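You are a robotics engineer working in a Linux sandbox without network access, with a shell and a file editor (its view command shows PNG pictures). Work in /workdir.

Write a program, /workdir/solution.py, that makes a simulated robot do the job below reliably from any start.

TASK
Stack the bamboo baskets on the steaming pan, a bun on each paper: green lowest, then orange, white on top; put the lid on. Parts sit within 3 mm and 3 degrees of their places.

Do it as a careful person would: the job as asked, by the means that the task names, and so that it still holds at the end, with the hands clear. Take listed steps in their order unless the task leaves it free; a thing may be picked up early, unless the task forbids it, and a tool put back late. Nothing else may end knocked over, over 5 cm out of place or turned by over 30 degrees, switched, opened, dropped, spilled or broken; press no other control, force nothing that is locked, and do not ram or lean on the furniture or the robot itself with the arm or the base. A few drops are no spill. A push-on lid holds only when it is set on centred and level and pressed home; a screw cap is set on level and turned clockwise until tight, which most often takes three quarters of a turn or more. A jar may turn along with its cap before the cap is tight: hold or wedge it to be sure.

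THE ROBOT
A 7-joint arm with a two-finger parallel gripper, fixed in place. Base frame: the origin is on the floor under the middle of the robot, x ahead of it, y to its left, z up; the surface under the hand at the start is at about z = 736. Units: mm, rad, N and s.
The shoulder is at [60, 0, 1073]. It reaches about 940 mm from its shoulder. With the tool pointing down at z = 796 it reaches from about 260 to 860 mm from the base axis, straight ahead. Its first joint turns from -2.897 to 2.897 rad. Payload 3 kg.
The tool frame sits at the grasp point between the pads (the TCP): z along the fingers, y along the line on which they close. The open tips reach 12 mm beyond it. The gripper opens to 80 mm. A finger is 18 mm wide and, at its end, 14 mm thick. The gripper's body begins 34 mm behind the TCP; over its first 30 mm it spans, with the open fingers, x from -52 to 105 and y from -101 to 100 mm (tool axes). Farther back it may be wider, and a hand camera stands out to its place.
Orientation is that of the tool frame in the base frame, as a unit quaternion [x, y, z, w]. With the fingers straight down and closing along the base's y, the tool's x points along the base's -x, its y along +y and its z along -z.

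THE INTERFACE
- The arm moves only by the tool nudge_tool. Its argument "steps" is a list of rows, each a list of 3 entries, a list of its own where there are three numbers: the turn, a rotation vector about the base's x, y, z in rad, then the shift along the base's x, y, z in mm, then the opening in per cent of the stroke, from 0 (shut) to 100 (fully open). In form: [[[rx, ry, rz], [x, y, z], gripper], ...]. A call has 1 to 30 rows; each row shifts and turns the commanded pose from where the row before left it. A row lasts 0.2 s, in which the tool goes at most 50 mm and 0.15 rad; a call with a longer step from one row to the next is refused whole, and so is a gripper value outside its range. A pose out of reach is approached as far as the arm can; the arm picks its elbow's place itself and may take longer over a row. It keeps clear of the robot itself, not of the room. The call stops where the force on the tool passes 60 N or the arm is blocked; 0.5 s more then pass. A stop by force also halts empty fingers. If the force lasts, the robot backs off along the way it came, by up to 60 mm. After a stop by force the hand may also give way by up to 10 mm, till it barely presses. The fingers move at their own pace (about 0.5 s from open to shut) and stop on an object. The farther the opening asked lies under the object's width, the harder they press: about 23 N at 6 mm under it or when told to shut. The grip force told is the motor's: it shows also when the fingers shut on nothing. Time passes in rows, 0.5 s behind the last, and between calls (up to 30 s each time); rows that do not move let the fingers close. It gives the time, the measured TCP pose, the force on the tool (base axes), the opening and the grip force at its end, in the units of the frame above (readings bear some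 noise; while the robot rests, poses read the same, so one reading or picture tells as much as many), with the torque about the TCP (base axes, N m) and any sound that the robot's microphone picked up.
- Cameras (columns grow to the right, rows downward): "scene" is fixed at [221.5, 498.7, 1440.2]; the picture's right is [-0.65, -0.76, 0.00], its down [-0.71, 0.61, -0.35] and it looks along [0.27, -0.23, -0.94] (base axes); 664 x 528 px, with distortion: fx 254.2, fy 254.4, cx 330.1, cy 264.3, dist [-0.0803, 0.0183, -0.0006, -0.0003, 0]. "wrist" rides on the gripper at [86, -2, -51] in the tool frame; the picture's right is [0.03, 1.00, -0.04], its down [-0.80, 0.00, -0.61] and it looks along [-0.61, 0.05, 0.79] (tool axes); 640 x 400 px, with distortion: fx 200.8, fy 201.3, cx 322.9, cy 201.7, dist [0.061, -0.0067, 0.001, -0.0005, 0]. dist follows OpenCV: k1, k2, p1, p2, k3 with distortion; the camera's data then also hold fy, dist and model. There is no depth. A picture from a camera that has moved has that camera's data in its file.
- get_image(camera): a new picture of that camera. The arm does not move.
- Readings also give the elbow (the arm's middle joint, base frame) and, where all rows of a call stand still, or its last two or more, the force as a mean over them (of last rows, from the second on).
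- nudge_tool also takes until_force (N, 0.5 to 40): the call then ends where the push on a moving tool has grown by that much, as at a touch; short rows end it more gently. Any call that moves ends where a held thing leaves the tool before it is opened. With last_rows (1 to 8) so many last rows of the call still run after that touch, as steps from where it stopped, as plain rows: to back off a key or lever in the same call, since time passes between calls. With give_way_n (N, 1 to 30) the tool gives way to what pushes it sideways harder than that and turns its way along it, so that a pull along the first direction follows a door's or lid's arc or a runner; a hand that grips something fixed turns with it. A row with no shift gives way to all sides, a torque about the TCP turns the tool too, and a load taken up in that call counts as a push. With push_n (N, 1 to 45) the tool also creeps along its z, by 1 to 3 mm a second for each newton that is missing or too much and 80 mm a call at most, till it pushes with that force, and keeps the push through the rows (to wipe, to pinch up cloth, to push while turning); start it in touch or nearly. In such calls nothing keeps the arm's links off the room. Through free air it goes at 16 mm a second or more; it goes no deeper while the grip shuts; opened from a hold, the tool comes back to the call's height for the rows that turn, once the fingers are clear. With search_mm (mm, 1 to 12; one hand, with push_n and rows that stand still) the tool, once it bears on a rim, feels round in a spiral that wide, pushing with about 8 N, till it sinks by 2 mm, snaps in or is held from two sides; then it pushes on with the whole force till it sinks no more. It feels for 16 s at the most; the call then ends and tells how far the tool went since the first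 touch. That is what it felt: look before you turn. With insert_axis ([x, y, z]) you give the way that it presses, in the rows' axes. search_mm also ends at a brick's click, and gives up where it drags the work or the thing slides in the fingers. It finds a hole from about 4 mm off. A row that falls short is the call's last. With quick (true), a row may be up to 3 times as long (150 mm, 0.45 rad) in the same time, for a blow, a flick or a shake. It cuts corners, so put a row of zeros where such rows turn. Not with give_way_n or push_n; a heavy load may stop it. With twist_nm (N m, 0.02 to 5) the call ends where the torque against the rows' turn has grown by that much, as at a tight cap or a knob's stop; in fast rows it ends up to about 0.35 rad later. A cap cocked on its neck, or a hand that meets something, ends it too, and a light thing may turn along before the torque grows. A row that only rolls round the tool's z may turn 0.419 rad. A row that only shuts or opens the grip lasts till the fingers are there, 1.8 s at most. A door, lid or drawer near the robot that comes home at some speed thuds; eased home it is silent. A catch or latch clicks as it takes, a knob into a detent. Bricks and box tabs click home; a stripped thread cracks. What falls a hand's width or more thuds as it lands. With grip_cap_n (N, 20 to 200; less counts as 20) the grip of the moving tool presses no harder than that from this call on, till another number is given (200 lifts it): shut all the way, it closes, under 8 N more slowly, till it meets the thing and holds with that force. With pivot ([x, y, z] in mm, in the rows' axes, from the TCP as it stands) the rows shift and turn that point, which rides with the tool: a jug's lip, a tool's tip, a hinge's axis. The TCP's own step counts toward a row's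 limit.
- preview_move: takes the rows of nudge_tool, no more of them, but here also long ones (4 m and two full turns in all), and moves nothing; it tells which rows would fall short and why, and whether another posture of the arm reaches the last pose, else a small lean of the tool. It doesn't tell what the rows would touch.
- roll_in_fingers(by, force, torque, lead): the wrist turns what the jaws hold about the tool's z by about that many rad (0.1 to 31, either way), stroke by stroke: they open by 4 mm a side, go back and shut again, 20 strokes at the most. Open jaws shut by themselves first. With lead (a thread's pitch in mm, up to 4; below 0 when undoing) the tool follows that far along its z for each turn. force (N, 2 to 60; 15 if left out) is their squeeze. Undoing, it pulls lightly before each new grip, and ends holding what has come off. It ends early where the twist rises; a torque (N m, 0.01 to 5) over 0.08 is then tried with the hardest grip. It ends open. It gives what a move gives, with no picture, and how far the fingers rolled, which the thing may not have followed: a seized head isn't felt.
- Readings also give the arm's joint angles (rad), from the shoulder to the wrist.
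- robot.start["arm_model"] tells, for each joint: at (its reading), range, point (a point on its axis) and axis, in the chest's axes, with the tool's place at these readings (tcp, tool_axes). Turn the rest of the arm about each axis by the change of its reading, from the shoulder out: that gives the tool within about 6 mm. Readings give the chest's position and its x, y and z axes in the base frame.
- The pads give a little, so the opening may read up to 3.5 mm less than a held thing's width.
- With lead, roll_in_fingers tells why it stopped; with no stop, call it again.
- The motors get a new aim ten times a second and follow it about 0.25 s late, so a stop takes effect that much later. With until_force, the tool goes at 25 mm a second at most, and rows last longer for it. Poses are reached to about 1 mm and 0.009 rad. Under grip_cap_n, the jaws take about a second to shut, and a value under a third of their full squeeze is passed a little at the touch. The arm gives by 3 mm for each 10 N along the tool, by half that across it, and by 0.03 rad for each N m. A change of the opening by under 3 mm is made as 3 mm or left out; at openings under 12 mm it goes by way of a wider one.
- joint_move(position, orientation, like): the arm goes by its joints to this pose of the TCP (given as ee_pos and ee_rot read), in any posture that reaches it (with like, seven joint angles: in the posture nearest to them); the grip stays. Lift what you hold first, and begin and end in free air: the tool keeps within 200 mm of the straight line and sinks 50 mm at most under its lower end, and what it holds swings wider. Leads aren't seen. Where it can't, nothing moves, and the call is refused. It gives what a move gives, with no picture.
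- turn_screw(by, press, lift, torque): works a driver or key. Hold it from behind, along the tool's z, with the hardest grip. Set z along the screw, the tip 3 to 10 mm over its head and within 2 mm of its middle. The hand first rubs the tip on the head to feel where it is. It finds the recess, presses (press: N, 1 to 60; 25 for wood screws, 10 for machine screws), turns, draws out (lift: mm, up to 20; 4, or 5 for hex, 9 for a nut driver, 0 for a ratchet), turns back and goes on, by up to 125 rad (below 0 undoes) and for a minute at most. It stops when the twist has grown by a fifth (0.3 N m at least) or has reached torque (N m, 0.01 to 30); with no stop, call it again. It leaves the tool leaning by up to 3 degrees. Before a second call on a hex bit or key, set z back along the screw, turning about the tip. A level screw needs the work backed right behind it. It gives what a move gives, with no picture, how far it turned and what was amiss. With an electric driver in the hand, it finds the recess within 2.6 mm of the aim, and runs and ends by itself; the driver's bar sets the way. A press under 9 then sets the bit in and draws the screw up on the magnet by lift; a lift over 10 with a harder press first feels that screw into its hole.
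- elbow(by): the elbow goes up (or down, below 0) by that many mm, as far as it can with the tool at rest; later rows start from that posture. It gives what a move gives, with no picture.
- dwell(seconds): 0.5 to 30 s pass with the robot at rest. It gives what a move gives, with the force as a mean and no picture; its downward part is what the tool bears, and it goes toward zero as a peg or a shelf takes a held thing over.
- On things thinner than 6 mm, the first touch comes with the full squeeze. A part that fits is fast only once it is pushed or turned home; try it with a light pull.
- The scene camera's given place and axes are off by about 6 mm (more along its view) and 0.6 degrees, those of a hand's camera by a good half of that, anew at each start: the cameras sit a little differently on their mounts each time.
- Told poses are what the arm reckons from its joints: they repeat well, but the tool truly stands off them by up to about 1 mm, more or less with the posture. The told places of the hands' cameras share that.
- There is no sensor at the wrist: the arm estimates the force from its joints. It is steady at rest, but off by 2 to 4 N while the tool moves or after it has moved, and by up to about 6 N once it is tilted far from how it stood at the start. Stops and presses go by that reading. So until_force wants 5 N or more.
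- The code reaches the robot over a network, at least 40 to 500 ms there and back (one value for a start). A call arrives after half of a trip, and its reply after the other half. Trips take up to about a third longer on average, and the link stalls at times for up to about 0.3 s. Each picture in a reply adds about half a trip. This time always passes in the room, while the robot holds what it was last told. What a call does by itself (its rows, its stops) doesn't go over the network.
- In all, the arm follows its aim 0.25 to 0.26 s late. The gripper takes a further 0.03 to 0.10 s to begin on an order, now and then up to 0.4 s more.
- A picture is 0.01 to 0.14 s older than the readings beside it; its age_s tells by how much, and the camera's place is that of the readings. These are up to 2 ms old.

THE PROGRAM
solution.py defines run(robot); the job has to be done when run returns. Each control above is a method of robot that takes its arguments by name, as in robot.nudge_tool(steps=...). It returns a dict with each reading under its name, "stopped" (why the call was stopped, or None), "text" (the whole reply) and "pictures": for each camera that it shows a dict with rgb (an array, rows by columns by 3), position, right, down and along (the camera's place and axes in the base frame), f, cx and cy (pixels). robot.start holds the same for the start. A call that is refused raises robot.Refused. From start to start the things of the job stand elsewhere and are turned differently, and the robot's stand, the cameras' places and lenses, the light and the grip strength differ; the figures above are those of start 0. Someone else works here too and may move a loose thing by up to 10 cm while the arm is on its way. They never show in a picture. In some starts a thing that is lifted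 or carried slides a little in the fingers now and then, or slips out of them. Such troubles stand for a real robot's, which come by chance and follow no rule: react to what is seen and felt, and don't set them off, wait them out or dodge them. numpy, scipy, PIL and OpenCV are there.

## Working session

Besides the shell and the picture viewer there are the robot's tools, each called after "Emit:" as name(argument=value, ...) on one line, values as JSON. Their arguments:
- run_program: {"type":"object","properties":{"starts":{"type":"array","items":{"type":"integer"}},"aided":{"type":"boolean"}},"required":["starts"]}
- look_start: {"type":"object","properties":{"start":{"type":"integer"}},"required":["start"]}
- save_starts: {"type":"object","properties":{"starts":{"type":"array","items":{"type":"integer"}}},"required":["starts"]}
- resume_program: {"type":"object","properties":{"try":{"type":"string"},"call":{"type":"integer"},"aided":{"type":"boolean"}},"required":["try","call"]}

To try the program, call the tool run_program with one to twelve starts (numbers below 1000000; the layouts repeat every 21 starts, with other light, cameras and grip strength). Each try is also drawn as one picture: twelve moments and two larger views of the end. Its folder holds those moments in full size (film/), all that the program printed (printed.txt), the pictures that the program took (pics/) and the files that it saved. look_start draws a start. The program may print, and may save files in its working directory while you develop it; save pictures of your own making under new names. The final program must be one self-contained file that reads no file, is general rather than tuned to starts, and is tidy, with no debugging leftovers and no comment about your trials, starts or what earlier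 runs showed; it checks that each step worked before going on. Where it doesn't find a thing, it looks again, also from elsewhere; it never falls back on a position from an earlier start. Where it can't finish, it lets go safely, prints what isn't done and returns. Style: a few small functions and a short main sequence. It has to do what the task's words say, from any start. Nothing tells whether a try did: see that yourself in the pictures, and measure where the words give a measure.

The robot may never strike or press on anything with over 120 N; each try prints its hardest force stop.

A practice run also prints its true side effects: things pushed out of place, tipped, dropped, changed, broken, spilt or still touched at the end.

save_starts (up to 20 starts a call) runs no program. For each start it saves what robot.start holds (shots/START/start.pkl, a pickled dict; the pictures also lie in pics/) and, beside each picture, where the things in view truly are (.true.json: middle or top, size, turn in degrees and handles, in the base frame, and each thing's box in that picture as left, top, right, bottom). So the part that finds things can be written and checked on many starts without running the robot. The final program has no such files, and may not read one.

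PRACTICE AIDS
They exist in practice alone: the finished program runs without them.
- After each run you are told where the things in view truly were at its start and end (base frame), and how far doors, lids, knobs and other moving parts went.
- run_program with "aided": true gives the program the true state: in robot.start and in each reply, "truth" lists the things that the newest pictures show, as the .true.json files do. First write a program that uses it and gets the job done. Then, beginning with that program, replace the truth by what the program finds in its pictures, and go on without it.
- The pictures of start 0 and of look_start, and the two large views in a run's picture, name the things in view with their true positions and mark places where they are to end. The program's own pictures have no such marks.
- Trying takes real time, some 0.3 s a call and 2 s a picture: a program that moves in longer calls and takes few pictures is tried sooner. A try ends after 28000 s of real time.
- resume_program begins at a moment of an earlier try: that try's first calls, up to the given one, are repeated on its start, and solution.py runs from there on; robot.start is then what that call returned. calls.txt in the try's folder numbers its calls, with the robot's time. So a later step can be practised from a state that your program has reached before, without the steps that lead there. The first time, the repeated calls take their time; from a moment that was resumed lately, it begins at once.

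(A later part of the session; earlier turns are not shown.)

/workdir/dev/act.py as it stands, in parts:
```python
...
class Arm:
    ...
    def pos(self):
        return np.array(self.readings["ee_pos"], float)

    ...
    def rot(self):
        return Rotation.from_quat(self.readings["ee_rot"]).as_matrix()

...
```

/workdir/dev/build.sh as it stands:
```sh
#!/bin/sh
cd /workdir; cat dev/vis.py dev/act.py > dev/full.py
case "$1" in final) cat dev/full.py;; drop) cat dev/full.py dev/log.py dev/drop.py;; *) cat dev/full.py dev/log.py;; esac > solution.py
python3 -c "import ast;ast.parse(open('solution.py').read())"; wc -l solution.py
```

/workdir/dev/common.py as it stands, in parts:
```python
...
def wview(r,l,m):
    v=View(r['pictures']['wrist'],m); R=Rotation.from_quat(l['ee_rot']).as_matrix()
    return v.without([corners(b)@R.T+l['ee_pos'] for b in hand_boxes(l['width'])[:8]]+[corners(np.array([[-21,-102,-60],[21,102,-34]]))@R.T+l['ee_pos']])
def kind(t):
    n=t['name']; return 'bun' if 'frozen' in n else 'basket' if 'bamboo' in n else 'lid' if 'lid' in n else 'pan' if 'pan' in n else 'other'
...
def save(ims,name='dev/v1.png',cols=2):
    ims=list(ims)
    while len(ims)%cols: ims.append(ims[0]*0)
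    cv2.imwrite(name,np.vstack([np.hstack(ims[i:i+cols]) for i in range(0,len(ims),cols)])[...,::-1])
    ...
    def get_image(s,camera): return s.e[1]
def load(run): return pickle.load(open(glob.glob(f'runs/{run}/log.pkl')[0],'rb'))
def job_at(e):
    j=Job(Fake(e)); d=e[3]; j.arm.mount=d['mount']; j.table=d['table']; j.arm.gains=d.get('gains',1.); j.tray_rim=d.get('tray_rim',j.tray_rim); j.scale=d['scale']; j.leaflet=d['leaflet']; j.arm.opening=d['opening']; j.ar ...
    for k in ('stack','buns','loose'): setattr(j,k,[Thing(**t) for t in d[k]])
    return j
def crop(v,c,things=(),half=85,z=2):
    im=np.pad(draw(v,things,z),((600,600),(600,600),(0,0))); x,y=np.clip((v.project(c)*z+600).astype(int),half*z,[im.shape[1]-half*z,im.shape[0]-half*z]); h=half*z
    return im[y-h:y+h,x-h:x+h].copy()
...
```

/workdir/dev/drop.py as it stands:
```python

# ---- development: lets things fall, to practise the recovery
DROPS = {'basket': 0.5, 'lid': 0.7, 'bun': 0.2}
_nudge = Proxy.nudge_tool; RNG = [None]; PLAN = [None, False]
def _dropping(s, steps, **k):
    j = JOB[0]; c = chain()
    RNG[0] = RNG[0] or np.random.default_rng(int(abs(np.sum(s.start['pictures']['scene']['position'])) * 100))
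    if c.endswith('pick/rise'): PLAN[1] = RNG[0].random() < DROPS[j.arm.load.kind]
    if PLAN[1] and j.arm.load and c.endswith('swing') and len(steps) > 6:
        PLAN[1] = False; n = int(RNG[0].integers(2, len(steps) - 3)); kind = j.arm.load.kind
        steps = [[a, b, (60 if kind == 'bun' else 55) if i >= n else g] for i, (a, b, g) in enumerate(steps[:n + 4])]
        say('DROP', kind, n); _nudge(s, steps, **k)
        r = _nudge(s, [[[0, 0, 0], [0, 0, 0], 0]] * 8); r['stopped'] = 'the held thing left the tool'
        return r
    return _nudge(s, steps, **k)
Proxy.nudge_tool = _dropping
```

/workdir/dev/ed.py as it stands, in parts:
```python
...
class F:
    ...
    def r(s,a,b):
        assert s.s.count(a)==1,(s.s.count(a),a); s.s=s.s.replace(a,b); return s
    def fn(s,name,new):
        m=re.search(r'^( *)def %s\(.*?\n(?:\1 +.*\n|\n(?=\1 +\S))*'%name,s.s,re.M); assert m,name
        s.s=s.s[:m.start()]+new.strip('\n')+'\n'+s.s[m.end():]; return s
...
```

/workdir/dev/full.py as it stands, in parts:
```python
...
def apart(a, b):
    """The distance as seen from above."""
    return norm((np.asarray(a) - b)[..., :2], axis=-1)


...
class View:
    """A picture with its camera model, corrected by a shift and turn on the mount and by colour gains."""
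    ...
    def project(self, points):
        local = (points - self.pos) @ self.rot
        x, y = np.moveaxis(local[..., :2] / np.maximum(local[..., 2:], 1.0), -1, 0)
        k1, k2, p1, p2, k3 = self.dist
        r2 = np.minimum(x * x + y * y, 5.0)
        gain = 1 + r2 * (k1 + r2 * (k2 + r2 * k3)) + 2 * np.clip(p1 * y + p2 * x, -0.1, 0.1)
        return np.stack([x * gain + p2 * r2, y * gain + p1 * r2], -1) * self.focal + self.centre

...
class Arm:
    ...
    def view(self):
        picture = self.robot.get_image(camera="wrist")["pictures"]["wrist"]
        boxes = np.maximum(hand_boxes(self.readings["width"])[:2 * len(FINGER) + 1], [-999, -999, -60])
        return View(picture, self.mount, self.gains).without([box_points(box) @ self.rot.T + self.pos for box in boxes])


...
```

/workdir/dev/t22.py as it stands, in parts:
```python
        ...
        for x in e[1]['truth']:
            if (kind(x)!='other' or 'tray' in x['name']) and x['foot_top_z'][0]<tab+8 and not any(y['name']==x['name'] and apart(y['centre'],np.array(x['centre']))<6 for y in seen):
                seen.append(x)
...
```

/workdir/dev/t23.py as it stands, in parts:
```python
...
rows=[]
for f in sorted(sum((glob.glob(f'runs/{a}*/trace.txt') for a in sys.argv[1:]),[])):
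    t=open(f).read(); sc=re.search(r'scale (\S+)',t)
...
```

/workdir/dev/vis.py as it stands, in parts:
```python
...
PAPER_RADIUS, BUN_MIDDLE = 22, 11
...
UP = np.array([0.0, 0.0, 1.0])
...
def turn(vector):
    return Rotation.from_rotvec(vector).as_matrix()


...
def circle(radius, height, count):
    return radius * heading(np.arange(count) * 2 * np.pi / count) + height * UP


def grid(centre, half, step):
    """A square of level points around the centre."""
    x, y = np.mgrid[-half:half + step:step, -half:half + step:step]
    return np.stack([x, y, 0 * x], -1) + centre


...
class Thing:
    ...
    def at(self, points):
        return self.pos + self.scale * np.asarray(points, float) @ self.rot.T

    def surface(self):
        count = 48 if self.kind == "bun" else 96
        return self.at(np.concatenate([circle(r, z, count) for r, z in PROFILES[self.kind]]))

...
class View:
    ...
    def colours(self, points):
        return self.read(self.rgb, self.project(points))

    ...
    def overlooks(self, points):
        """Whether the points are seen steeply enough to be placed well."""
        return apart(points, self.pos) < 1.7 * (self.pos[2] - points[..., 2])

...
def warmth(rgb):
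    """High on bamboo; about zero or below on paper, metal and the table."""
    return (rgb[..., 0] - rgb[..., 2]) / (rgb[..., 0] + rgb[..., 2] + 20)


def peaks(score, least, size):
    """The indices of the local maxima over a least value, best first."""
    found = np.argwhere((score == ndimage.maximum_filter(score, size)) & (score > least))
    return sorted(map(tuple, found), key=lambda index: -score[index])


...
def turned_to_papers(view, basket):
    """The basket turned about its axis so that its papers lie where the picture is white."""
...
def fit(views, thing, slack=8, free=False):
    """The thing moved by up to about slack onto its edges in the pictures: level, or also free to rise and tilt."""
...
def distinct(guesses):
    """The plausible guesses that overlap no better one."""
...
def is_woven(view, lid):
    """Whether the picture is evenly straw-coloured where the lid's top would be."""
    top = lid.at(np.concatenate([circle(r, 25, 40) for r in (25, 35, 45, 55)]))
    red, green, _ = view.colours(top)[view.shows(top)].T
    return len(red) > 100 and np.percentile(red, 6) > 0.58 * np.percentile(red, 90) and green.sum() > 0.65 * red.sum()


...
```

Emit:
run_program(starts=[21,25,26,27,29,31,32,33], aided=true)

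```text
start 21: the program ran to its end; ended at 444 s after 172 calls; force stops 0; side effects: none; picture: runs/018_start21/film.png
truly, at the start (base frame, mm): steaming pan middle [524.0, 388.0, 767.0], turned 53.0 degrees; small bamboo basket middle [410.0, 536.0, 760.0], turned -28.0 degrees; frozen green bun middle [782.0, 202.0, 755.0], turned -146.0 degrees; frozen green bun middle [725.0, 158.0, 755.0], turned 35.0 degrees; frozen green bun middle [714.0, 291.0, 755.0], turned -96.0 degrees; small bamboo basket middle [484.0, 770.0, 760.0], turned -6.0 degrees; frozen orange bun middle [627.0, 252.0, 755.0], turned 129.0 degrees; frozen orange bun middle [608.0, 182.0, 755.0], turned 16.0 degrees; frozen orange bun middle [789.0, 287.0, 755.0], turned -51.0 degrees; small bamboo basket middle [637.0, 587.0, 760.0], turned 10.0 degrees; frozen white bun middle [697.0, 230.0, 755.0], turned 20.0 degrees; frozen white bun middle [665.0, 190.0, 755.0], turned 66.0 degrees; frozen white bun middle [664.0, 301.0, 755.0], turned -109.0 degrees; woven basket lid middle [203.0, 636.0, 763.0], turned -23.0 degrees
truly, at the end (base frame, mm): steaming pan middle [524.0, 388.0, 767.0], turned 53.0 degrees; small bamboo basket middle [410.0, 536.0, 760.0], turned -28.0 degrees; frozen green bun middle [518.0, 354.0, 819.0], turned 134.0 degrees; frozen green bun middle [555.0, 403.0, 819.0], turned -35.0 degrees; frozen green bun middle [822.0, 405.0, 756.0], turned -29.0 degrees; small bamboo basket middle [550.0, 688.0, 760.0], turned -23.0 degrees; frozen orange bun middle [628.0, 252.0, 755.0], turned 129.0 degrees; frozen orange bun middle [608.0, 182.0, 755.0], turned 16.0 degrees; frozen orange bun middle [789.0, 287.0, 755.0], turned -51.0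 degrees; small bamboo basket middle [523.0, 389.0, 817.0], turned 53.0 degrees; frozen white bun middle [697.0, 230.0, 755.0], turned 20.0 degrees; frozen white bun middle [665.0, 190.0, 755.0], turned 66.0 degrees; frozen white bun middle [664.0, 301.0, 755.0], turned -109.0 degrees; woven basket lid middle [203.0, 636.0, 763.0], turned -23.0 degrees
Trying again: the basket slipped out of the fingers.
Trying again: the hand met something beside the basket.
Trying again: the basket is not where it was.
Trying again: the bun slipped out of the fingers.
Stopped, as no green bun was found. Not done: the green buns, the basket for the orange buns, the orange buns, the basket for the white buns, the white buns, the lid.

start 25: the program ran to its end; ended at 558 s after 210 calls; force stops 0; side effects: none; picture: runs/018_start25/film.png
truly, at the start (base frame, mm): steaming pan middle [495.0, 469.0, 774.0], turned 165.0 degrees; small bamboo basket middle [304.0, 580.0, 768.0], turned -34.0 degrees; frozen green bun middle [792.0, 319.0, 762.0], turned -168.0 degrees; frozen green bun middle [746.0, 262.0, 762.0], turned -132.0 degrees; frozen green bun middle [743.0, 358.0, 762.0], turned 80.0 degrees; small bamboo basket middle [579.0, 713.0, 768.0], turned -11.0 degrees; frozen orange bun middle [698.0, 399.0, 762.0], turned -115.0 degrees; frozen orange bun middle [663.0, 365.0, 762.0], turned 162.0 degrees; frozen orange bun middle [654.0, 302.0, 762.0], turned 40.0 degrees; small bamboo basket middle [118.0, 786.0, 768.0], turned -125.0 degrees; frozen white bun middle [745.0, 429.0, 762.0], turned -168.0 degrees; frozen white bun middle [793.0, 390.0, 762.0], turned -67.0 degrees; frozen white bun middle [811.0, 263.0, 762.0], turned 73.0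 degrees; woven basket lid middle [386.0, 763.0, 770.0], turned -56.0 degrees; soup bun tray middle [741.0, 342.0, 749.0], turned -10.0 degrees
truly, at the end (base frame, mm): steaming pan middle [496.0, 469.0, 774.0], turned 165.0 degrees; small bamboo basket middle [450.0, 613.0, 795.0], turned -84.0 degrees; frozen green bun middle [530.0, 477.0, 828.0], turned -108.0 degrees; frozen green bun middle [488.0, 436.0, 828.0], turned -153.0 degrees; frozen green bun middle [472.0, 494.0, 828.0], turned -120.0 degrees; small bamboo basket middle [497.0, 469.0, 825.0], turned 165.0 degrees; frozen orange bun middle [698.0, 399.0, 762.0], turned -115.0 degrees; frozen orange bun middle [663.0, 365.0, 762.0], turned 162.0 degrees; frozen orange bun middle [654.0, 302.0, 762.0], turned 40.0 degrees; small bamboo basket middle [308.0, 733.0, 782.0], turned -143.0 degrees; frozen white bun middle [745.0, 429.0, 762.0], turned -168.0 degrees; frozen white bun middle [793.0, 390.0, 762.0], turned -67.0 degrees; frozen white bun middle [811.0, 263.0, 762.0], turned 73.0 degrees; woven basket lid middle [389.0, 766.0, 770.0], turned -56.0 degrees
Trying again: the basket slipped out of the fingers.
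Trying again: the basket slipped out of the fingers.
Trying again: the basket slipped out of the fingers.
Stopped, as no basket was found. Not done: the basket for the orange buns, the orange buns, the basket for the white buns, the white buns, the lid.

start 26: the program ran to its end; ended at 396 s after 154 calls; force stops 0; side effects: none; picture: runs/018_start26/film.png
truly, at the start (base frame, mm): steaming pan middle [544.0, 393.0, 763.0], turned -15.0 degrees; small bamboo basket middle [288.0, 414.0, 756.0], turned 33.0 degrees; frozen green bun middle [686.0, 203.0, 751.0], turned 101.0 degrees; frozen green bun middle [697.0, 77.0, 751.0], turned -106.0 degrees; frozen green bun middle [635.0, 127.0, 751.0], turned -136.0 degrees; small bamboo basket middle [665.0, 606.0, 756.0], turned -148.0 degrees; frozen orange bun middle [591.0, 156.0, 751.0], turned -110.0 degrees; frozen orange bun middle [631.0, 198.0, 751.0], turned -162.0 degrees; frozen orange bun middle [715.0, 244.0, 751.0], turned 112.0 degrees; small bamboo basket middle [103.0, 592.0, 756.0], turned -35.0 degrees; frozen white bun middle [745.0, 206.0, 751.0], turned 102.0 degrees; frozen white bun middle [722.0, 143.0, 751.0], turned 85.0 degrees; frozen white bun middle [673.0, 270.0, 751.0], turned -17.0 degrees; woven basket lid middle [345.0, 696.0, 758.0], turned -24.0 degrees
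truly, at the end (base frame, mm): steaming pan middle [544.0, 393.0, 763.0], turned -15.0 degrees; small bamboo basket middle [288.0, 414.0, 756.0], turned 33.0 degrees; frozen green bun middle [577.0, 402.0, 814.0], turned -119.0 degrees; frozen green bun middle [533.0, 360.0, 814.0], turned -46.0 degrees; frozen green bun middle [682.0, 296.0, 750.0], turned -124.0 degrees; small bamboo basket middle [665.0, 606.0, 756.0], turned -148.0 degrees; frozen orange bun middle [591.0, 156.0, 751.0], turned -110.0 degrees; frozen orange bun middle [631.0, 197.0, 751.0], turned -162.0 degrees; frozen orange bun middle [715.0, 244.0, 751.0], turned 112.0 degrees; small bamboo basket middle [543.0, 394.0, 811.0], turned -75.0 degrees; frozen white bun middle [745.0, 206.0, 751.0], turned 102.0 degrees; frozen white bun middle [722.0, 143.0, 751.0], turned 85.0 degrees; frozen white bun middle [674.0, 262.0, 751.0], turned -26.0 degrees; woven basket lid middle [345.0, 696.0, 758.0], turned -24.0 degrees
Trying again: the bun slipped out of the fingers.
Stopped, as no green bun was found. Not done: the green buns, the basket for the orange buns, the orange buns, the basket for the white buns, the white buns, the lid.

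start 27: the program ran to its end; ended at 582 s after 237 calls; force stops 0; side effects: none; picture: runs/018_start27/film.png
truly, at the start (base frame, mm): steaming pan middle [376.0, 548.0, 768.0], turned -37.0 degrees; small bamboo basket middle [224.0, 663.0, 760.0], turned -21.0 degrees; frozen green bun middle [527.0, 495.0, 754.0], turned 12.0 degrees; frozen green bun middle [510.0, 365.0, 754.0], turned -25.0 degrees; frozen green bun middle [638.0, 323.0, 754.0], turned -1.0 degrees; small bamboo basket middle [257.0, 844.0, 760.0], turned -126.0 degrees; frozen orange bun middle [674.0, 458.0, 754.0], turned -31.0 degrees; frozen orange bun middle [520.0, 424.0, 754.0], turned -36.0 degrees; frozen orange bun middle [622.0, 472.0, 754.0], turned 88.0 degrees; small bamboo basket middle [420.0, 785.0, 760.0], turned 121.0 degrees; frozen white bun middle [574.0, 372.0, 754.0], turned 22.0 degrees; frozen white bun middle [588.0, 423.0, 754.0], turned -99.0 degrees; frozen white bun middle [642.0, 395.0, 754.0], turned -120.0 degrees; woven basket lid middle [26.0, 725.0, 763.0], turned -47.0 degrees
truly, at the end (base frame, mm): steaming pan middle [376.0, 548.0, 768.0], turned -37.0 degrees; small bamboo basket middle [378.0, 548.0, 821.0], turned -37.0 degrees; frozen green bun middle [399.0, 580.0, 824.0], turned -98.0 degrees; frozen green bun middle [419.0, 547.0, 823.0], turned -51.0 degrees; frozen green bun middle [393.0, 514.0, 824.0], turned 65.0 degrees; small bamboo basket middle [257.0, 844.0, 760.0], turned -126.0 degrees; frozen orange bun middle [674.0, 458.0, 754.0], turned -31.0 degrees; frozen orange bun middle [520.0, 424.0, 754.0], turned -36.0 degrees; frozen orange bun middle [622.0, 472.0, 754.0], turned 88.0 degrees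; small bamboo basket middle [420.0, 785.0, 760.0], turned 121.0 degrees; frozen white bun middle [574.0, 372.0, 754.0], turned 22.0 degrees; frozen white bun middle [588.0, 423.0, 754.0], turned -99.0 degrees; frozen white bun middle [642.0, 395.0, 754.0], turned -120.0 degrees; woven basket lid middle [26.0, 725.0, 763.0], turned -47.0 degrees
Trying again: the basket is not where it was.
Trying again: the bun slipped out of the fingers.
Trying again: the bun slipped out of the fingers.
Trying again: the bun slipped out of the fingers.
Trying again: the hand met something beside the bun.
Trying again: the hand met something beside the bun.
Trying again: the hand met something beside the bun.
Trying again: the hand met something beside the bun.
Trying again: the hand met something beside the bun.
Trying again: the hand met something beside the bun.
Stopped, as no green bun was found. Not done: the green buns, the basket for the orange buns, the orange buns, the basket for the white buns, the white buns, the lid.

start 29: the program ran to its end; ended at 622 s after 267 calls; force stops 0; side effects: none; picture: runs/018_start29/film.png
truly, at the start (base frame, mm): steaming pan middle [506.0, -122.0, 765.0], turned -91.0 degrees; small bamboo basket middle [674.0, -121.0, 758.0], turned 150.0 degrees; frozen green bun middle [444.0, -466.0, 753.0], turned -26.0 degrees; frozen green bun middle [494.0, -427.0, 753.0], turned 127.0 degrees; frozen green bun middle [461.0, -368.0, 753.0], turned -86.0 degrees; small bamboo basket middle [486.0, 114.0, 758.0], turned -13.0 degrees; frozen orange bun middle [396.0, -422.0, 753.0], turned -42.0 degrees; frozen orange bun middle [544.0, -342.0, 753.0], turned 23.0 degrees; frozen orange bun middle [520.0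, -491.0, 753.0], turned 72.0 degrees; small bamboo basket middle [651.0, 348.0, 758.0], turned -179.0 degrees; frozen white bun middle [578.0, -383.0, 753.0], turned 75.0 degrees; frozen white bun middle [451.0, -322.0, 753.0], turned -137.0 degrees; frozen white bun middle [548.0, -431.0, 753.0], turned -170.0 degrees; woven basket lid middle [854.0, 113.0, 761.0], turned -95.0 degrees; soup bun tray middle [494.0, -414.0, 740.0], turned -123.0 degrees
truly, at the end (base frame, mm): steaming pan middle [412.0, -148.0, 765.0], turned -96.0 degrees; small bamboo basket middle [413.0, -149.0, 812.0], turned 144.0 degrees; frozen green bun middle [400.0, -117.0, 815.0], turned 36.0 degrees; small bamboo basket middle [413.0, -149.0, 854.0], turned -97.0 degrees; frozen orange bun middle [387.0, -171.0, 856.0], turned 35.0 degrees; frozen orange bun middle [413.0, -197.0, 855.0], turned -131.0 degrees; frozen orange bun middle [448.0, -153.0, 856.0], turned -55.0 degrees; small bamboo basket middle [486.0, 90.0, 758.0], turned 159.0 degrees; frozen white bun middle [578.0, -383.0, 753.0], turned 75.0 degrees; frozen white bun middle [451.0, -322.0, 753.0], turned -137.0 degrees; frozen white bun middle [548.0, -431.0, 753.0], turned -170.0 degrees; woven basket lid middle [854.0, 113.0, 761.0], turned -95.0 degrees; soup bun tray middle [494.0, -414.0, 740.0], turned -123.0 degrees
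Trying again: the basket slipped out of the fingers.
Trying again: the basket slipped out of the fingers.
Trying again: the bun slipped out of the fingers.
Trying again: the hand met something beside the bun.
Trying again: the hand met something beside the bun.
Trying again: the hand met something beside the bun.
Trying again: the hand met something beside the bun.
Trying again: the hand met something beside the bun.
Trying again: the hand met something beside the bun.
Trying again: the hand met something beside the bun.
Trying again: the hand met something beside the bun.
Trying again: the hand met something beside the bun.
Trying again: the hand met something beside the bun.
Trying again: the hand met something beside the bun.
Trying again: the hand met something beside the bun.
Stopped, as too many tries failed. Not done: the orange buns, the basket for the white buns, the white buns, the lid.

start 31: the program ran to its end; ended at 686 s after 262 calls; force stops 0; side effects: steam basket2 is still touched; picture: runs/018_start31/film.png
truly, at the start (base frame, mm): steaming pan middle [468.0, 326.0, 776.0], turned -56.0 degrees; small bamboo basket middle [328.0, 507.0, 769.0], turned -34.0 degrees; frozen green bun middle [825.0, 93.0, 763.0], turned -176.0 degrees; frozen green bun middle [713.0, 277.0, 763.0], turned -110.0 degrees; frozen green bun middle [863.0, 215.0, 763.0], turned -23.0 degrees; small bamboo basket middle [643.0, 552.0, 769.0], turned 109.0 degrees; frozen orange bun middle [768.0, 176.0, 763.0], turned -96.0 degrees; frozen orange bun middle [819.0, 168.0, 763.0], turned -99.0 degrees; frozen orange bun middle [672.0, 135.0, 763.0], turned -128.0 degrees; small bamboo basket middle [310.0, 703.0, 769.0], turned 49.0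 degrees; frozen white bun middle [729.0, 132.0, 763.0], turned -56.0 degrees; frozen white bun middle [789.0, 273.0, 763.0], turned 82.0 degrees; frozen white bun middle [695.0, 228.0, 763.0], turned 171.0 degrees; woven basket lid middle [517.0, 756.0, 772.0], turned -74.0 degrees; soup bun tray middle [767.0, 192.0, 749.0], turned -19.0 degrees
truly, at the end (base frame, mm): steaming pan middle [468.0, 326.0, 776.0], turned -56.0 degrees; small bamboo basket middle [378.0, 433.0, 814.0], turned -70.0 degrees; frozen green bun middle [470.0, 291.0, 830.0], turned 146.0 degrees; frozen green bun middle [435.0, 341.0, 830.0], turned -148.0 degrees; frozen green bun middle [496.0, 347.0, 830.0], turned 9.0 degrees; small bamboo basket middle [467.0, 326.0, 827.0], turned 66.0 degrees; frozen orange bun middle [377.0, 476.0, 792.0], turned 120.0 degrees; frozen orange bun middle [352.0, 458.0, 782.0], turned 61.0 degrees; frozen orange bun middle [331.0, 433.0, 792.0], turned 117.0 degrees; small bamboo basket middle [560.0, -166.0, 1029.0], turned -46.0 degrees; frozen white bun middle [729.0, 132.0, 763.0], turned -56.0 degrees; frozen white bun middle [789.0, 273.0, 763.0], turned 82.0 degrees; frozen white bun middle [695.0, 228.0, 763.0], turned 171.0 degrees; woven basket lid middle [517.0, 756.0, 772.0], turned -74.0 degrees
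Trying again: the basket slipped out of the fingers.
Stopped, as no basket was found. Not done: the basket for the white buns, the white buns, the lid.

start 32: the program ran to its end; ended at 665 s after 287 calls; force stops 0; side effects: steam basket0 was dropped, not set down; picture: runs/018_start32/film.png
truly, at the start (base frame, mm): steaming pan middle [488.0, 411.0, 764.0], turned -37.0 degrees; small bamboo basket middle [395.0, 725.0, 757.0], turned -43.0 degrees; frozen green bun middle [671.0, 287.0, 752.0], turned 52.0 degrees; frozen green bun middle [706.0, 159.0, 752.0], turned -131.0 degrees; frozen green bun middle [759.0, 191.0, 752.0], turned -2.0 degrees; small bamboo basket middle [604.0, 593.0, 757.0], turned -44.0 degrees; frozen orange bun middle [642.0, 97.0, 752.0], turned 64.0 degrees; frozen orange bun middle [767.0, 137.0, 752.0], turned -57.0 degrees; frozen orange bun middle [734.0, 257.0, 752.0], turned -32.0 degrees; small bamboo basket middle [206.0, 636.0, 757.0], turned 27.0 degrees; frozen white bun middle [637.0, 185.0, 752.0], turned 12.0 degrees; frozen white bun middle [624.0, 236.0, 752.0], turned -164.0 degrees; frozen white bun middle [703.0, 210.0, 752.0], turned 112.0 degrees; woven basket lid middle [301.0, 492.0, 759.0], turned -75.0 degrees
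truly, at the end (base frame, mm): steaming pan middle [488.0, 411.0, 764.0], turned -37.0 degrees; small bamboo basket middle [593.0, 509.0, 783.0], turned -108.0 degrees; small bamboo basket middle [488.0, 411.0, 811.0], turned -38.0 degrees; frozen orange bun middle [501.0, 381.0, 855.0], turned -123.0 degrees; frozen orange bun middle [509.0, 438.0, 855.0], turned 70.0 degrees; frozen orange bun middle [454.0, 416.0, 855.0], turned -106.0 degrees; small bamboo basket middle [488.0, 412.0, 852.0], turned -37.0 degrees; frozen white bun middle [637.0, 185.0, 752.0], turned 12.0 degrees; frozen white bun middle [624.0, 236.0, 752.0], turned -164.0 degrees; frozen white bun middle [703.0, 210.0, 752.0], turned 112.0 degrees; woven basket lid middle [306.0, 486.0, 759.0], turned -75.0 degrees
Trying again: the basket slipped out of the fingers.
Trying again: the basket slipped out of the fingers.
Trying again: the basket slipped out of the fingers.
Trying again: the bun slipped out of the fingers.
Stopped, as no basket was found. Not done: the basket for the white buns, the white buns, the lid.

start 33: the program ran to its end; ended at 431 s after 167 calls; force stops 0; side effects: none; picture: runs/018_start33/film.png
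truly, at the start (base frame, mm): steaming pan middle [443.0, 459.0, 771.0], turned -106.0 degrees; small bamboo basket middle [241.0, 561.0, 764.0], turned -48.0 degrees; frozen green bun middle [635.0, 366.0, 758.0], turned 153.0 degrees; frozen green bun middle [680.0, 285.0, 758.0], turned -103.0 degrees; frozen green bun middle [702.0, 352.0, 758.0], turned 113.0 degrees; small bamboo basket middle [369.0, 752.0, 764.0], turned -18.0 degrees; frozen orange bun middle [742.0, 265.0, 758.0], turned -77.0 degrees; frozen orange bun middle [754.0, 340.0, 758.0], turned -60.0 degrees; frozen orange bun middle [792.0, 372.0, 758.0], turned -47.0 degrees; small bamboo basket middle [595.0, 694.0, 764.0], turned -42.0 degrees; frozen white bun middle [613.0, 321.0, 758.0], turned -47.0 degrees; frozen white bun middle [703.0, 426.0, 758.0], turned 168.0 degrees; frozen white bun middle [634.0, 423.0, 758.0], turned -131.0 degrees; woven basket lid middle [86.0, 647.0, 766.0], turned -41.0 degrees
truly, at the end (base frame, mm): steaming pan middle [443.0, 459.0, 771.0], turned -106.0 degrees; small bamboo basket middle [241.0, 561.0, 764.0], turned -48.0 degrees; frozen green bun middle [469.0, 484.0, 825.0], turned -57.0 degrees; frozen green bun middle [623.0, 308.0, 757.0], turned -70.0 degrees; frozen green bun middle [453.0, 424.0, 825.0], turned 83.0 degrees; small bamboo basket middle [444.0, 458.0, 822.0], turned -45.0 degrees; frozen orange bun middle [742.0, 265.0, 758.0], turned -77.0 degrees; frozen orange bun middle [754.0, 340.0, 758.0], turned -60.0 degrees; frozen orange bun middle [792.0, 372.0, 758.0], turned -47.0 degrees; small bamboo basket middle [594.0, 680.0, 764.0], turned -42.0 degrees; frozen white bun middle [586.0, 323.0, 758.0], turned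 -64.0 degrees; frozen white bun middle [703.0, 426.0, 758.0], turned 168.0 degrees; frozen white bun middle [634.0, 423.0, 758.0], turned -131.0 degrees; woven basket lid middle [86.0, 647.0, 766.0], turned -41.0 degrees
Trying again: the basket slipped out of the fingers.
Trying again: the bun slipped out of the fingers.
Stopped, as no green bun was found. Not done: the green buns, the basket for the orange buns, the orange buns, the basket for the white buns, the white buns, the lid.
```

```bash
cd /workdir && cat > dev/t24.py <<'E'
from common import *
# closest steep view of each tilted thing
ims=[]
for d in sorted(sum((glob.glob(f'runs/{a}*') for a in sys.argv[1:]),[])):
    L=pickle.load(open(d+'/log.pkl','rb')); best={}
    for i,e in enumerate(L):
        for x in e[1]['truth']:
            if kind(x)!='other' and x['tilt']>4:
                key=(x['name'],x['tilt']//6,*(np.round(np.array(x['centre'][:2])/25)))
                v=View(e[1]['pictures']['wrist'],e[3]['mount']); c=np.array(x['centre']); p=v.project(c)
                s=norm(c-v.pos)+2*apart(c,v.pos)+1000*(not(40<p[0]<600 and 30<p[1]<330))
                if s<best.get(key,(1e9,))[0]: best[key]=(s,i,x)
    for s,i,x in best.values():
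        j=job_at(L[i]); v=j.arm.view(); print(d[5:],i,L[i][0][-22:],x['name'],x['centre'],'tilt',x['tilt'],'foot %.0f'%(x['foot_top_z'][0]-j.table),'s %.0f'%s)
        im=crop(v,np.array(x['centre']),(),*((40,3) if kind(x)=='bun' else (120,1))); ims.append(cv2.putText(im,f"{d[14:]}:{i} {x['tilt']}",(5,15),0,.5,(255,255,0)))
save(ims,cols=5)
E
python3 dev/t24.py 018; grep -c "DROP bun" runs/018*/trace.txt | cut -d: -f2 | xargs; grep -c "DROP basket" runs/018*/trace.txt | cut -d: -f2 | xargs
```

```text
018_start21 20 try_stacking/find/look small bamboo basket [565.0, 647.0, 787.0] tilt 24 foot -6 s 483
018_start21 23 try_stacking/find/look small bamboo basket [564.0, 648.0, 787.0] tilt 23 foot -7 s 501
018_start21 55 illing/find/sweep/look frozen green bun [822.0, 405.0, 756.0] tilt 64 foot -9 s 1036
018_start25 64 acking/find/sweep/look small bamboo basket [308.0, 733.0, 782.0] tilt 11 foot -3 s 334
018_start25 28 try_stacking/find/look small bamboo basket [470.0, 578.0, 802.0] tilt 32 foot -5 s 364
018_start25 48 try_filling/pick small bamboo basket [450.0, 613.0, 795.0] tilt 24 foot -6 s 326
018_start26 48 try_filling/find/look frozen green bun [682.0, 296.0, 750.0] tilt 135 foot -5 s 212
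018_start27 42 ng/inspect_basket/look frozen green bun [423.0, 534.0, 827.0] tilt 90 foot 69 s 254
018_start27 48 ng/inspect_basket/look frozen green bun [427.0, 538.0, 827.0] tilt 90 foot 69 s 258
018_start27 57 ng/inspect_basket/look frozen green bun [427.0, 532.0, 826.0] tilt 97 foot 67 s 257
018_start27 59 ng/inspect_basket/look frozen green bun [416.0, 539.0, 823.0] tilt 140 foot 59 s 230
018_start27 61 try_filling/set_bun frozen green bun [418.0, 541.0, 824.0] tilt 126 foot 58 s 385
018_start27 62 ng/inspect_basket/look frozen green bun [419.0, 547.0, 823.0] tilt 125 foot 58 s 238
018_start29 44 try_stacking/find/look small bamboo basket [489.0, 59.0, 782.0] tilt 22 foot -11 s 471
018_start29 85 ng/inspect_basket/look frozen orange bun [413.0, -197.0, 855.0] tilt 125 foot 92 s 246
018_start29 83 ng/inspect_basket/look frozen orange bun [412.0, -197.0, 855.0] tilt 125 foot 92 s 246
018_start31 67 y_stacking/on_top/look small bamboo basket [419.0, 356.0, 983.0] tilt 67 foot 144 s 276
018_start31 68 acking/find/sweep/look small bamboo basket [719.0, 130.0, 950.0] tilt 67 foot 110 s 302
018_start31 69 acking/find/sweep/look small bamboo basket [576.0, 429.0, 950.0] tilt 68 foot 111 s 296
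018_start31 70 acking/find/sweep/look small bamboo basket [308.0, 623.0, 950.0] tilt 67 foot 111 s 295
018_start31 71 acking/find/sweep/look small bamboo basket [-21.0, 666.0, 950.0] tilt 68 foot 111 s 295
018_start31 72 acking/find/sweep/look small bamboo basket [701.0, -203.0, 950.0] tilt 68 foot 111 s 297
018_start31 73 acking/find/sweep/look small bamboo basket [453.0, 82.0, 950.0] tilt 68 foot 111 s 296
018_start31 74 acking/find/sweep/look small bamboo basket [365.0, 262.0, 949.0] tilt 68 foot 108 s 301
018_start31 75 acking/find/sweep/look small bamboo basket [203.0, 376.0, 950.0] tilt 68 foot 110 s 299
018_start31 76 acking/find/sweep/look small bamboo basket [4.0, 399.0, 950.0] tilt 68 foot 110 s 301
018_start31 77 acking/find/sweep/look small bamboo basket [443.0, -119.0, 950.0] tilt 68 foot 112 s 291
018_start31 78 acking/find/sweep/look small bamboo basket [750.0, 102.0, 950.0] tilt 69 foot 111 s 294
018_start31 79 acking/find/sweep/look small bamboo basket [616.0, 420.0, 950.0] tilt 69 foot 110 s 295
018_start31 80 acking/find/sweep/look small bamboo basket [347.0, 634.0, 950.0] tilt 69 foot 111 s 297
018_start31 81 acking/find/sweep/look small bamboo basket [7.0, 695.0, 950.0] tilt 69 foot 110 s 297
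018_start31 82 acking/find/sweep/look small bamboo basket [715.0, -242.0, 949.0] tilt 69 foot 111 s 294
018_start31 83 acking/find/sweep/look small bamboo basket [587.0, 115.0, 950.0] tilt 69 foot 111 s 292
018_start31 84 acking/find/sweep/look small bamboo basket [487.0, 328.0, 958.0] tilt 95 foot 108 s 323
018_start31 85 acking/find/sweep/look small bamboo basket [377.0, 432.0, 815.0] tilt 45 foot -13 s 666
018_start31 85 acking/find/sweep/look frozen orange bun [376.0, 476.0, 793.0] tilt 75 foot 23 s 686
018_start31 85 acking/find/sweep/look frozen orange bun [352.0, 457.0, 782.0] tilt 45 foot 10 s 631
018_start31 85 acking/find/sweep/look frozen orange bun [331.0, 433.0, 792.0] tilt 130 foot 23 s 572
018_start31 85 acking/find/sweep/look small bamboo basket [270.0, 481.0, 951.0] tilt 91 foot 111 s 297
018_start31 86 acking/find/sweep/look small bamboo basket [13.0, 522.0, 951.0] tilt 91 foot 111 s 293
018_start31 87 acking/find/sweep/look small bamboo basket [561.0, -166.0, 950.0] tilt 83 foot 106 s 285
018_start32 45 acking/find/sweep/look small bamboo basket [569.0, 487.0, 802.0] tilt 51 foot -19 s 385
018_start32 63 try_filling/set_bun small bamboo basket [593.0, 509.0, 783.0] tilt 24 foot -10 s 310
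018_start33 36 try_filling/pick frozen green bun [623.0, 308.0, 757.0] tilt 141 foot -11 s 196
1 0 1 3 1 0 1 1
1 3 0 0 2 1 3 1
```

View /workdir/dev/v1.png

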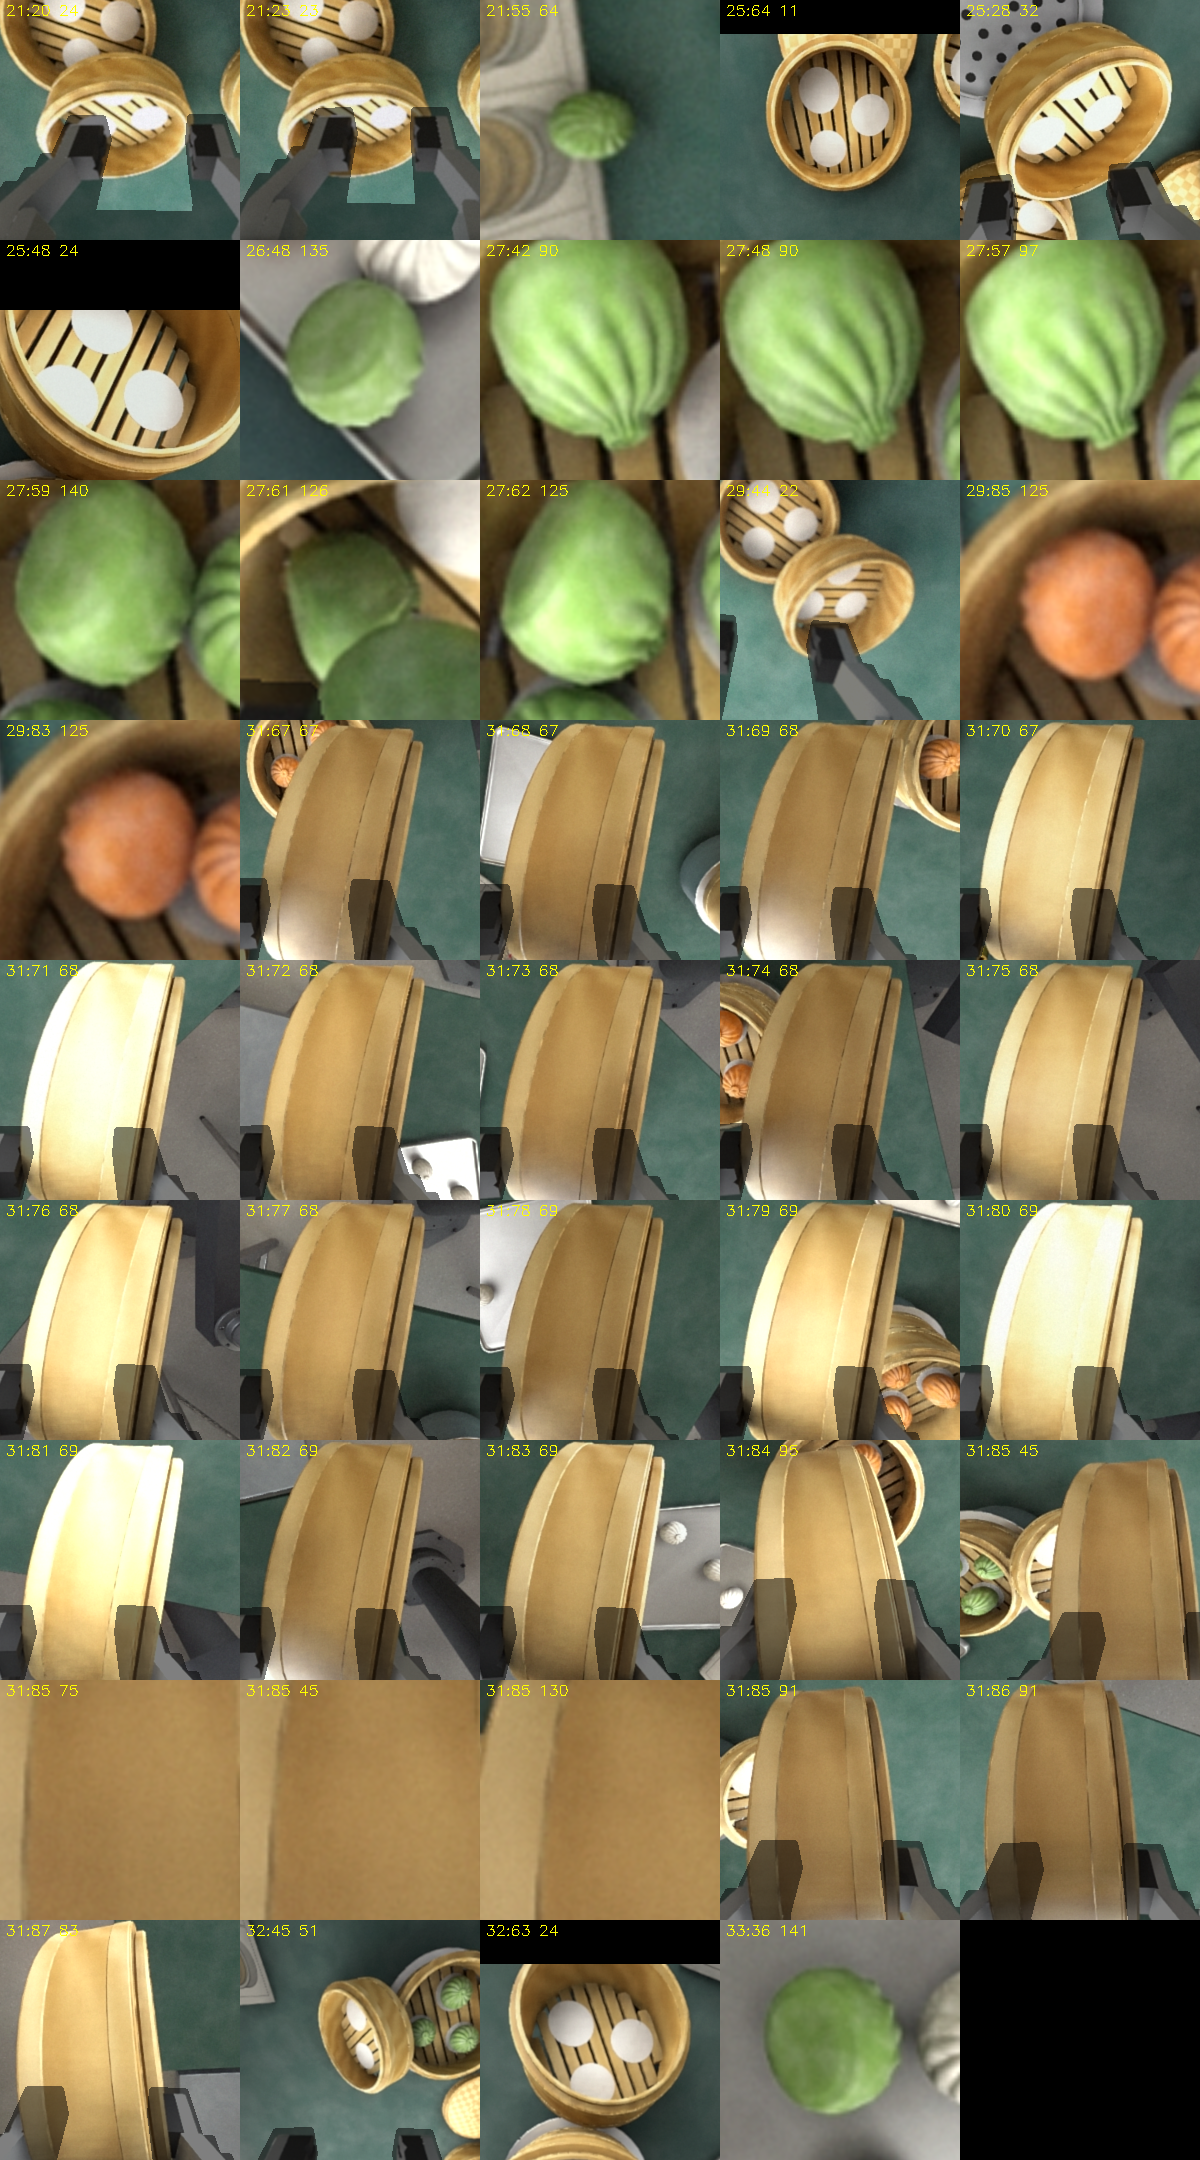

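```bash
cd /workdir && cp dev/act.py dev/act_v3.py && cp dev/vis.py dev/vis_v3.py && cat dev/ed.py && python3 - <<'E'
import sys; sys.path.insert(0,'dev')
from ed import F
f=F('vis')
f.r('''    def overlaps(self, other):''','''    def middle(self):
        return self.at(MIDDLES[self.kind] * UP)

    def slant(self):
        """The turn that takes the vertical to the thing's axis."""
        hinge = np.cross(UP, self.rot[:, 2])
        return hinge * np.arctan2(norm(hinge), self.rot[2, 2]) / (norm(hinge) + 1e-9)

    def overlaps(self, other):''')
f.r('''    def levelled(self, height):''','''    def slanted(self, slant):
        """The thing at another slant, in the same place and resting as low."""
        new = replace(self, rot=turn(slant))
        rise = self.surface()[:, 2].min() - new.surface()[:, 2].min()
        return replace(new, pos=self.pos + np.r_[(self.middle() - new.middle())[:2], rise])

    def levelled(self, height):''')
f.r('''PAPER_RADIUS, BUN_MIDDLE = 22, 11
''','''PAPER_RADIUS, BUN_MIDDLE = 22, 11
MIDDLES = {"basket": 30, "lid": 15, "bun": BUN_MIDDLE}
''')
f.fn('see_bamboo','''def bamboo_spots(view, centre, half, scale):
    """Where rings of bamboo seem to stand as high as the centre, in a square around it."""
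    points = grid(centre + 30 * UP, half + 100, 4)
    warm = np.clip((warmth(view.colours(points)) - 0.03) / 0.07, 0, 1)
    radii = apart(grid(UP, 100, 4), UP) / scale
    wall, around = abs(radii - 66) < 7, abs(radii - 85) < 7
    score = cv2.filter2D(warm, -1, wall / wall.sum() - 0.5 * around / around.sum()) * view.overlooks(points)
    return [points[index] - 30 * UP for index in peaks(score, 0.4, 15)]


def see_bamboo(view, centre, half, scale):
    """The baskets and lids that stand as high as the centre, in a square around it."""
    things = []
    for foot in bamboo_spots(view, centre, half, scale):
        lid = fit([view], Thing("lid", foot, scale), 25)
        basket = fit([view], turned_to_papers(view, fit([view], Thing("basket", foot, scale), 25)))
        if basket.support > lid.support:
            things.append(basket)
        elif is_woven(view, lid):
            things.append(lid)
    return distinct(things)


def fit_fallen(views, thing):
    """The thing at whichever slant suits the pictures best."""
    angles, slack = ((1.1, 1.6, 2.3), 5) if thing.kind == "bun" else ((0.25, 0.55, 0.85), 25)
    slants = np.concatenate([[0 * UP]] + [circle(angle, 0, 8) for angle in angles])
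    fits = [fit(views, guess, slack, free=True) for guess in [thing, *map(thing.slanted, slants)]]
    if thing.kind == "basket":
        fits = [turned_to_papers(views[0], basket) for basket in fits]
    return max((fit(views, guess, slack / 3, free=True) for guess in fits), key=lambda guess: guess.support)
''').save()
E
dev/build.sh; cat > dev/t25.py <<'E'
from common import *
# single-view finding of slanted baskets
for d in sorted(sum((glob.glob(f'runs/{a}*') for a in sys.argv[1:]),[])):
    L=pickle.load(open(d+'/log.pkl','rb')); n=0
    for i,e in enumerate(L):
        if 'look' not in e[0] or n>7: continue
        j=job_at(e); v=j.arm.view()
        for x in e[1]['truth']:
            c=np.array(x['centre'])
            if kind(x) in('basket','lid') and x['tilt']>4 and x['foot_top_z'][0]<j.table+45 and apart(c,v.pos)<0.6*(v.pos[2]-c[2]):
                S=bamboo_spots(v,np.r_[c[:2],j.table],30,j.scale); t0=time.time(); n+=1
                S=[s for s in S if apart(s,c)<70]
                if not S: print(d[5:],i,x['tilt'],'no spot'); continue
                t=max((fit_fallen([v],Thing(kind(x),s,j.scale)) for s in S),key=lambda t:t.support)
                print(d[5:],i,'dist %.0f'%norm(c-v.pos),'spots',[int(apart(s,c)) for s in S],'tilt',x['tilt'],'%.0f'%np.degrees(t.tilt),'err',t.at(25*UP)-c,'sup %.2f'%t.support,'%.1fs'%(time.time()-t0))
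E
python3 dev/t25.py 018 014_start47
```

```text
import re
class F:
    def __init__(s,n): s.n=f'/workdir/dev/{n}.py'; s.s=open(s.n).read()
    def r(s,a,b):
        assert s.s.count(a)==1,(s.s.count(a),a); s.s=s.s.replace(a,b); return s
    def fn(s,name,new):
        m=re.search(r'^( *)def %s\(.*?\n(?:\1 +.*\n|\n(?=\1 +\S))*'%name,s.s,re.M); assert m,name
        s.s=s.s[:m.start()]+new.strip('\n')+'\n'+s.s[m.end():]; return s
    def save(s): open(s.n,'w').write(s.s)
1088 solution.py
014_start47 24 dist 181 spots [42, 34, 19] tilt 8 1 err [-32.05 -24.31 -43.2 ] sup 0.56 2.9s
014_start47 55 dist 290 spots [46] tilt 8 13 err [-31.24 -22.7  -26.9 ] sup 0.72 1.0s
014_start47 71 dist 179 spots [46, 27, 28] tilt 8 2 err [-31.6  -24.17 -42.78] sup 0.48 3.1s
018_start25 25 dist 253 spots [14] tilt 32 31 err [-5.99  0.89 -5.9 ] sup 0.80 1.0s
018_start25 27 dist 315 spots [22] tilt 32 33 err [-16.02  -3.68  -4.69] sup 0.37 1.0s
018_start25 28 dist 205 spots [14] tilt 32 32 err [-1.03 -0.87 -0.13] sup 0.74 1.0s
018_start25 51 dist 318 spots [6] tilt 24 13 err [-1.21 -2.14 -9.99] sup 0.52 0.9s
018_start25 54 24 no spot
018_start25 54 dist 305 spots [6, 63] tilt 11 12 err [-2.06 -0.2  -0.63] sup 0.98 1.8s
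018_start25 64 dist 294 spots [6, 65] tilt 11 13 err [-2.09  0.35  0.45] sup 0.98 1.9s
018_start29 44 dist 233 spots [15] tilt 22 16 err [ -5.9    2.01 -13.75] sup 0.74 1.0s
018_start32 40 dist 274 spots [6] tilt 51 51 err [-0.76  0.03  0.09] sup 1.00 1.0s
018_start32 43 dist 274 spots [10] tilt 51 51 err [-0.79  0.08 -0.18] sup 1.00 1.0s
018_start32 45 dist 267 spots [6] tilt 51 51 err [-0.56 -0.28  0.45] sup 0.96 1.0s
018_start32 49 dist 274 spots [6] tilt 51 51 err [-0.6   0.07 -0.1 ] sup 1.00 1.0s
018_start32 51 dist 268 spots [6] tilt 51 51 err [-0.41 -0.3   0.25] sup 0.96 0.9s
018_start32 57 dist 305 spots [11, 67] tilt 24 26 err [-1.11 -0.08  1.93] sup 0.90 1.9s
018_start32 77 dist 342 spots [11, 67] tilt 24 26 err [-0.9  -0.06  3.16] sup 0.93 1.7s
018_start32 79 dist 289 spots [6, 68] tilt 24 27 err [ 0.33 -0.25  3.64] sup 0.93 1.8s
```

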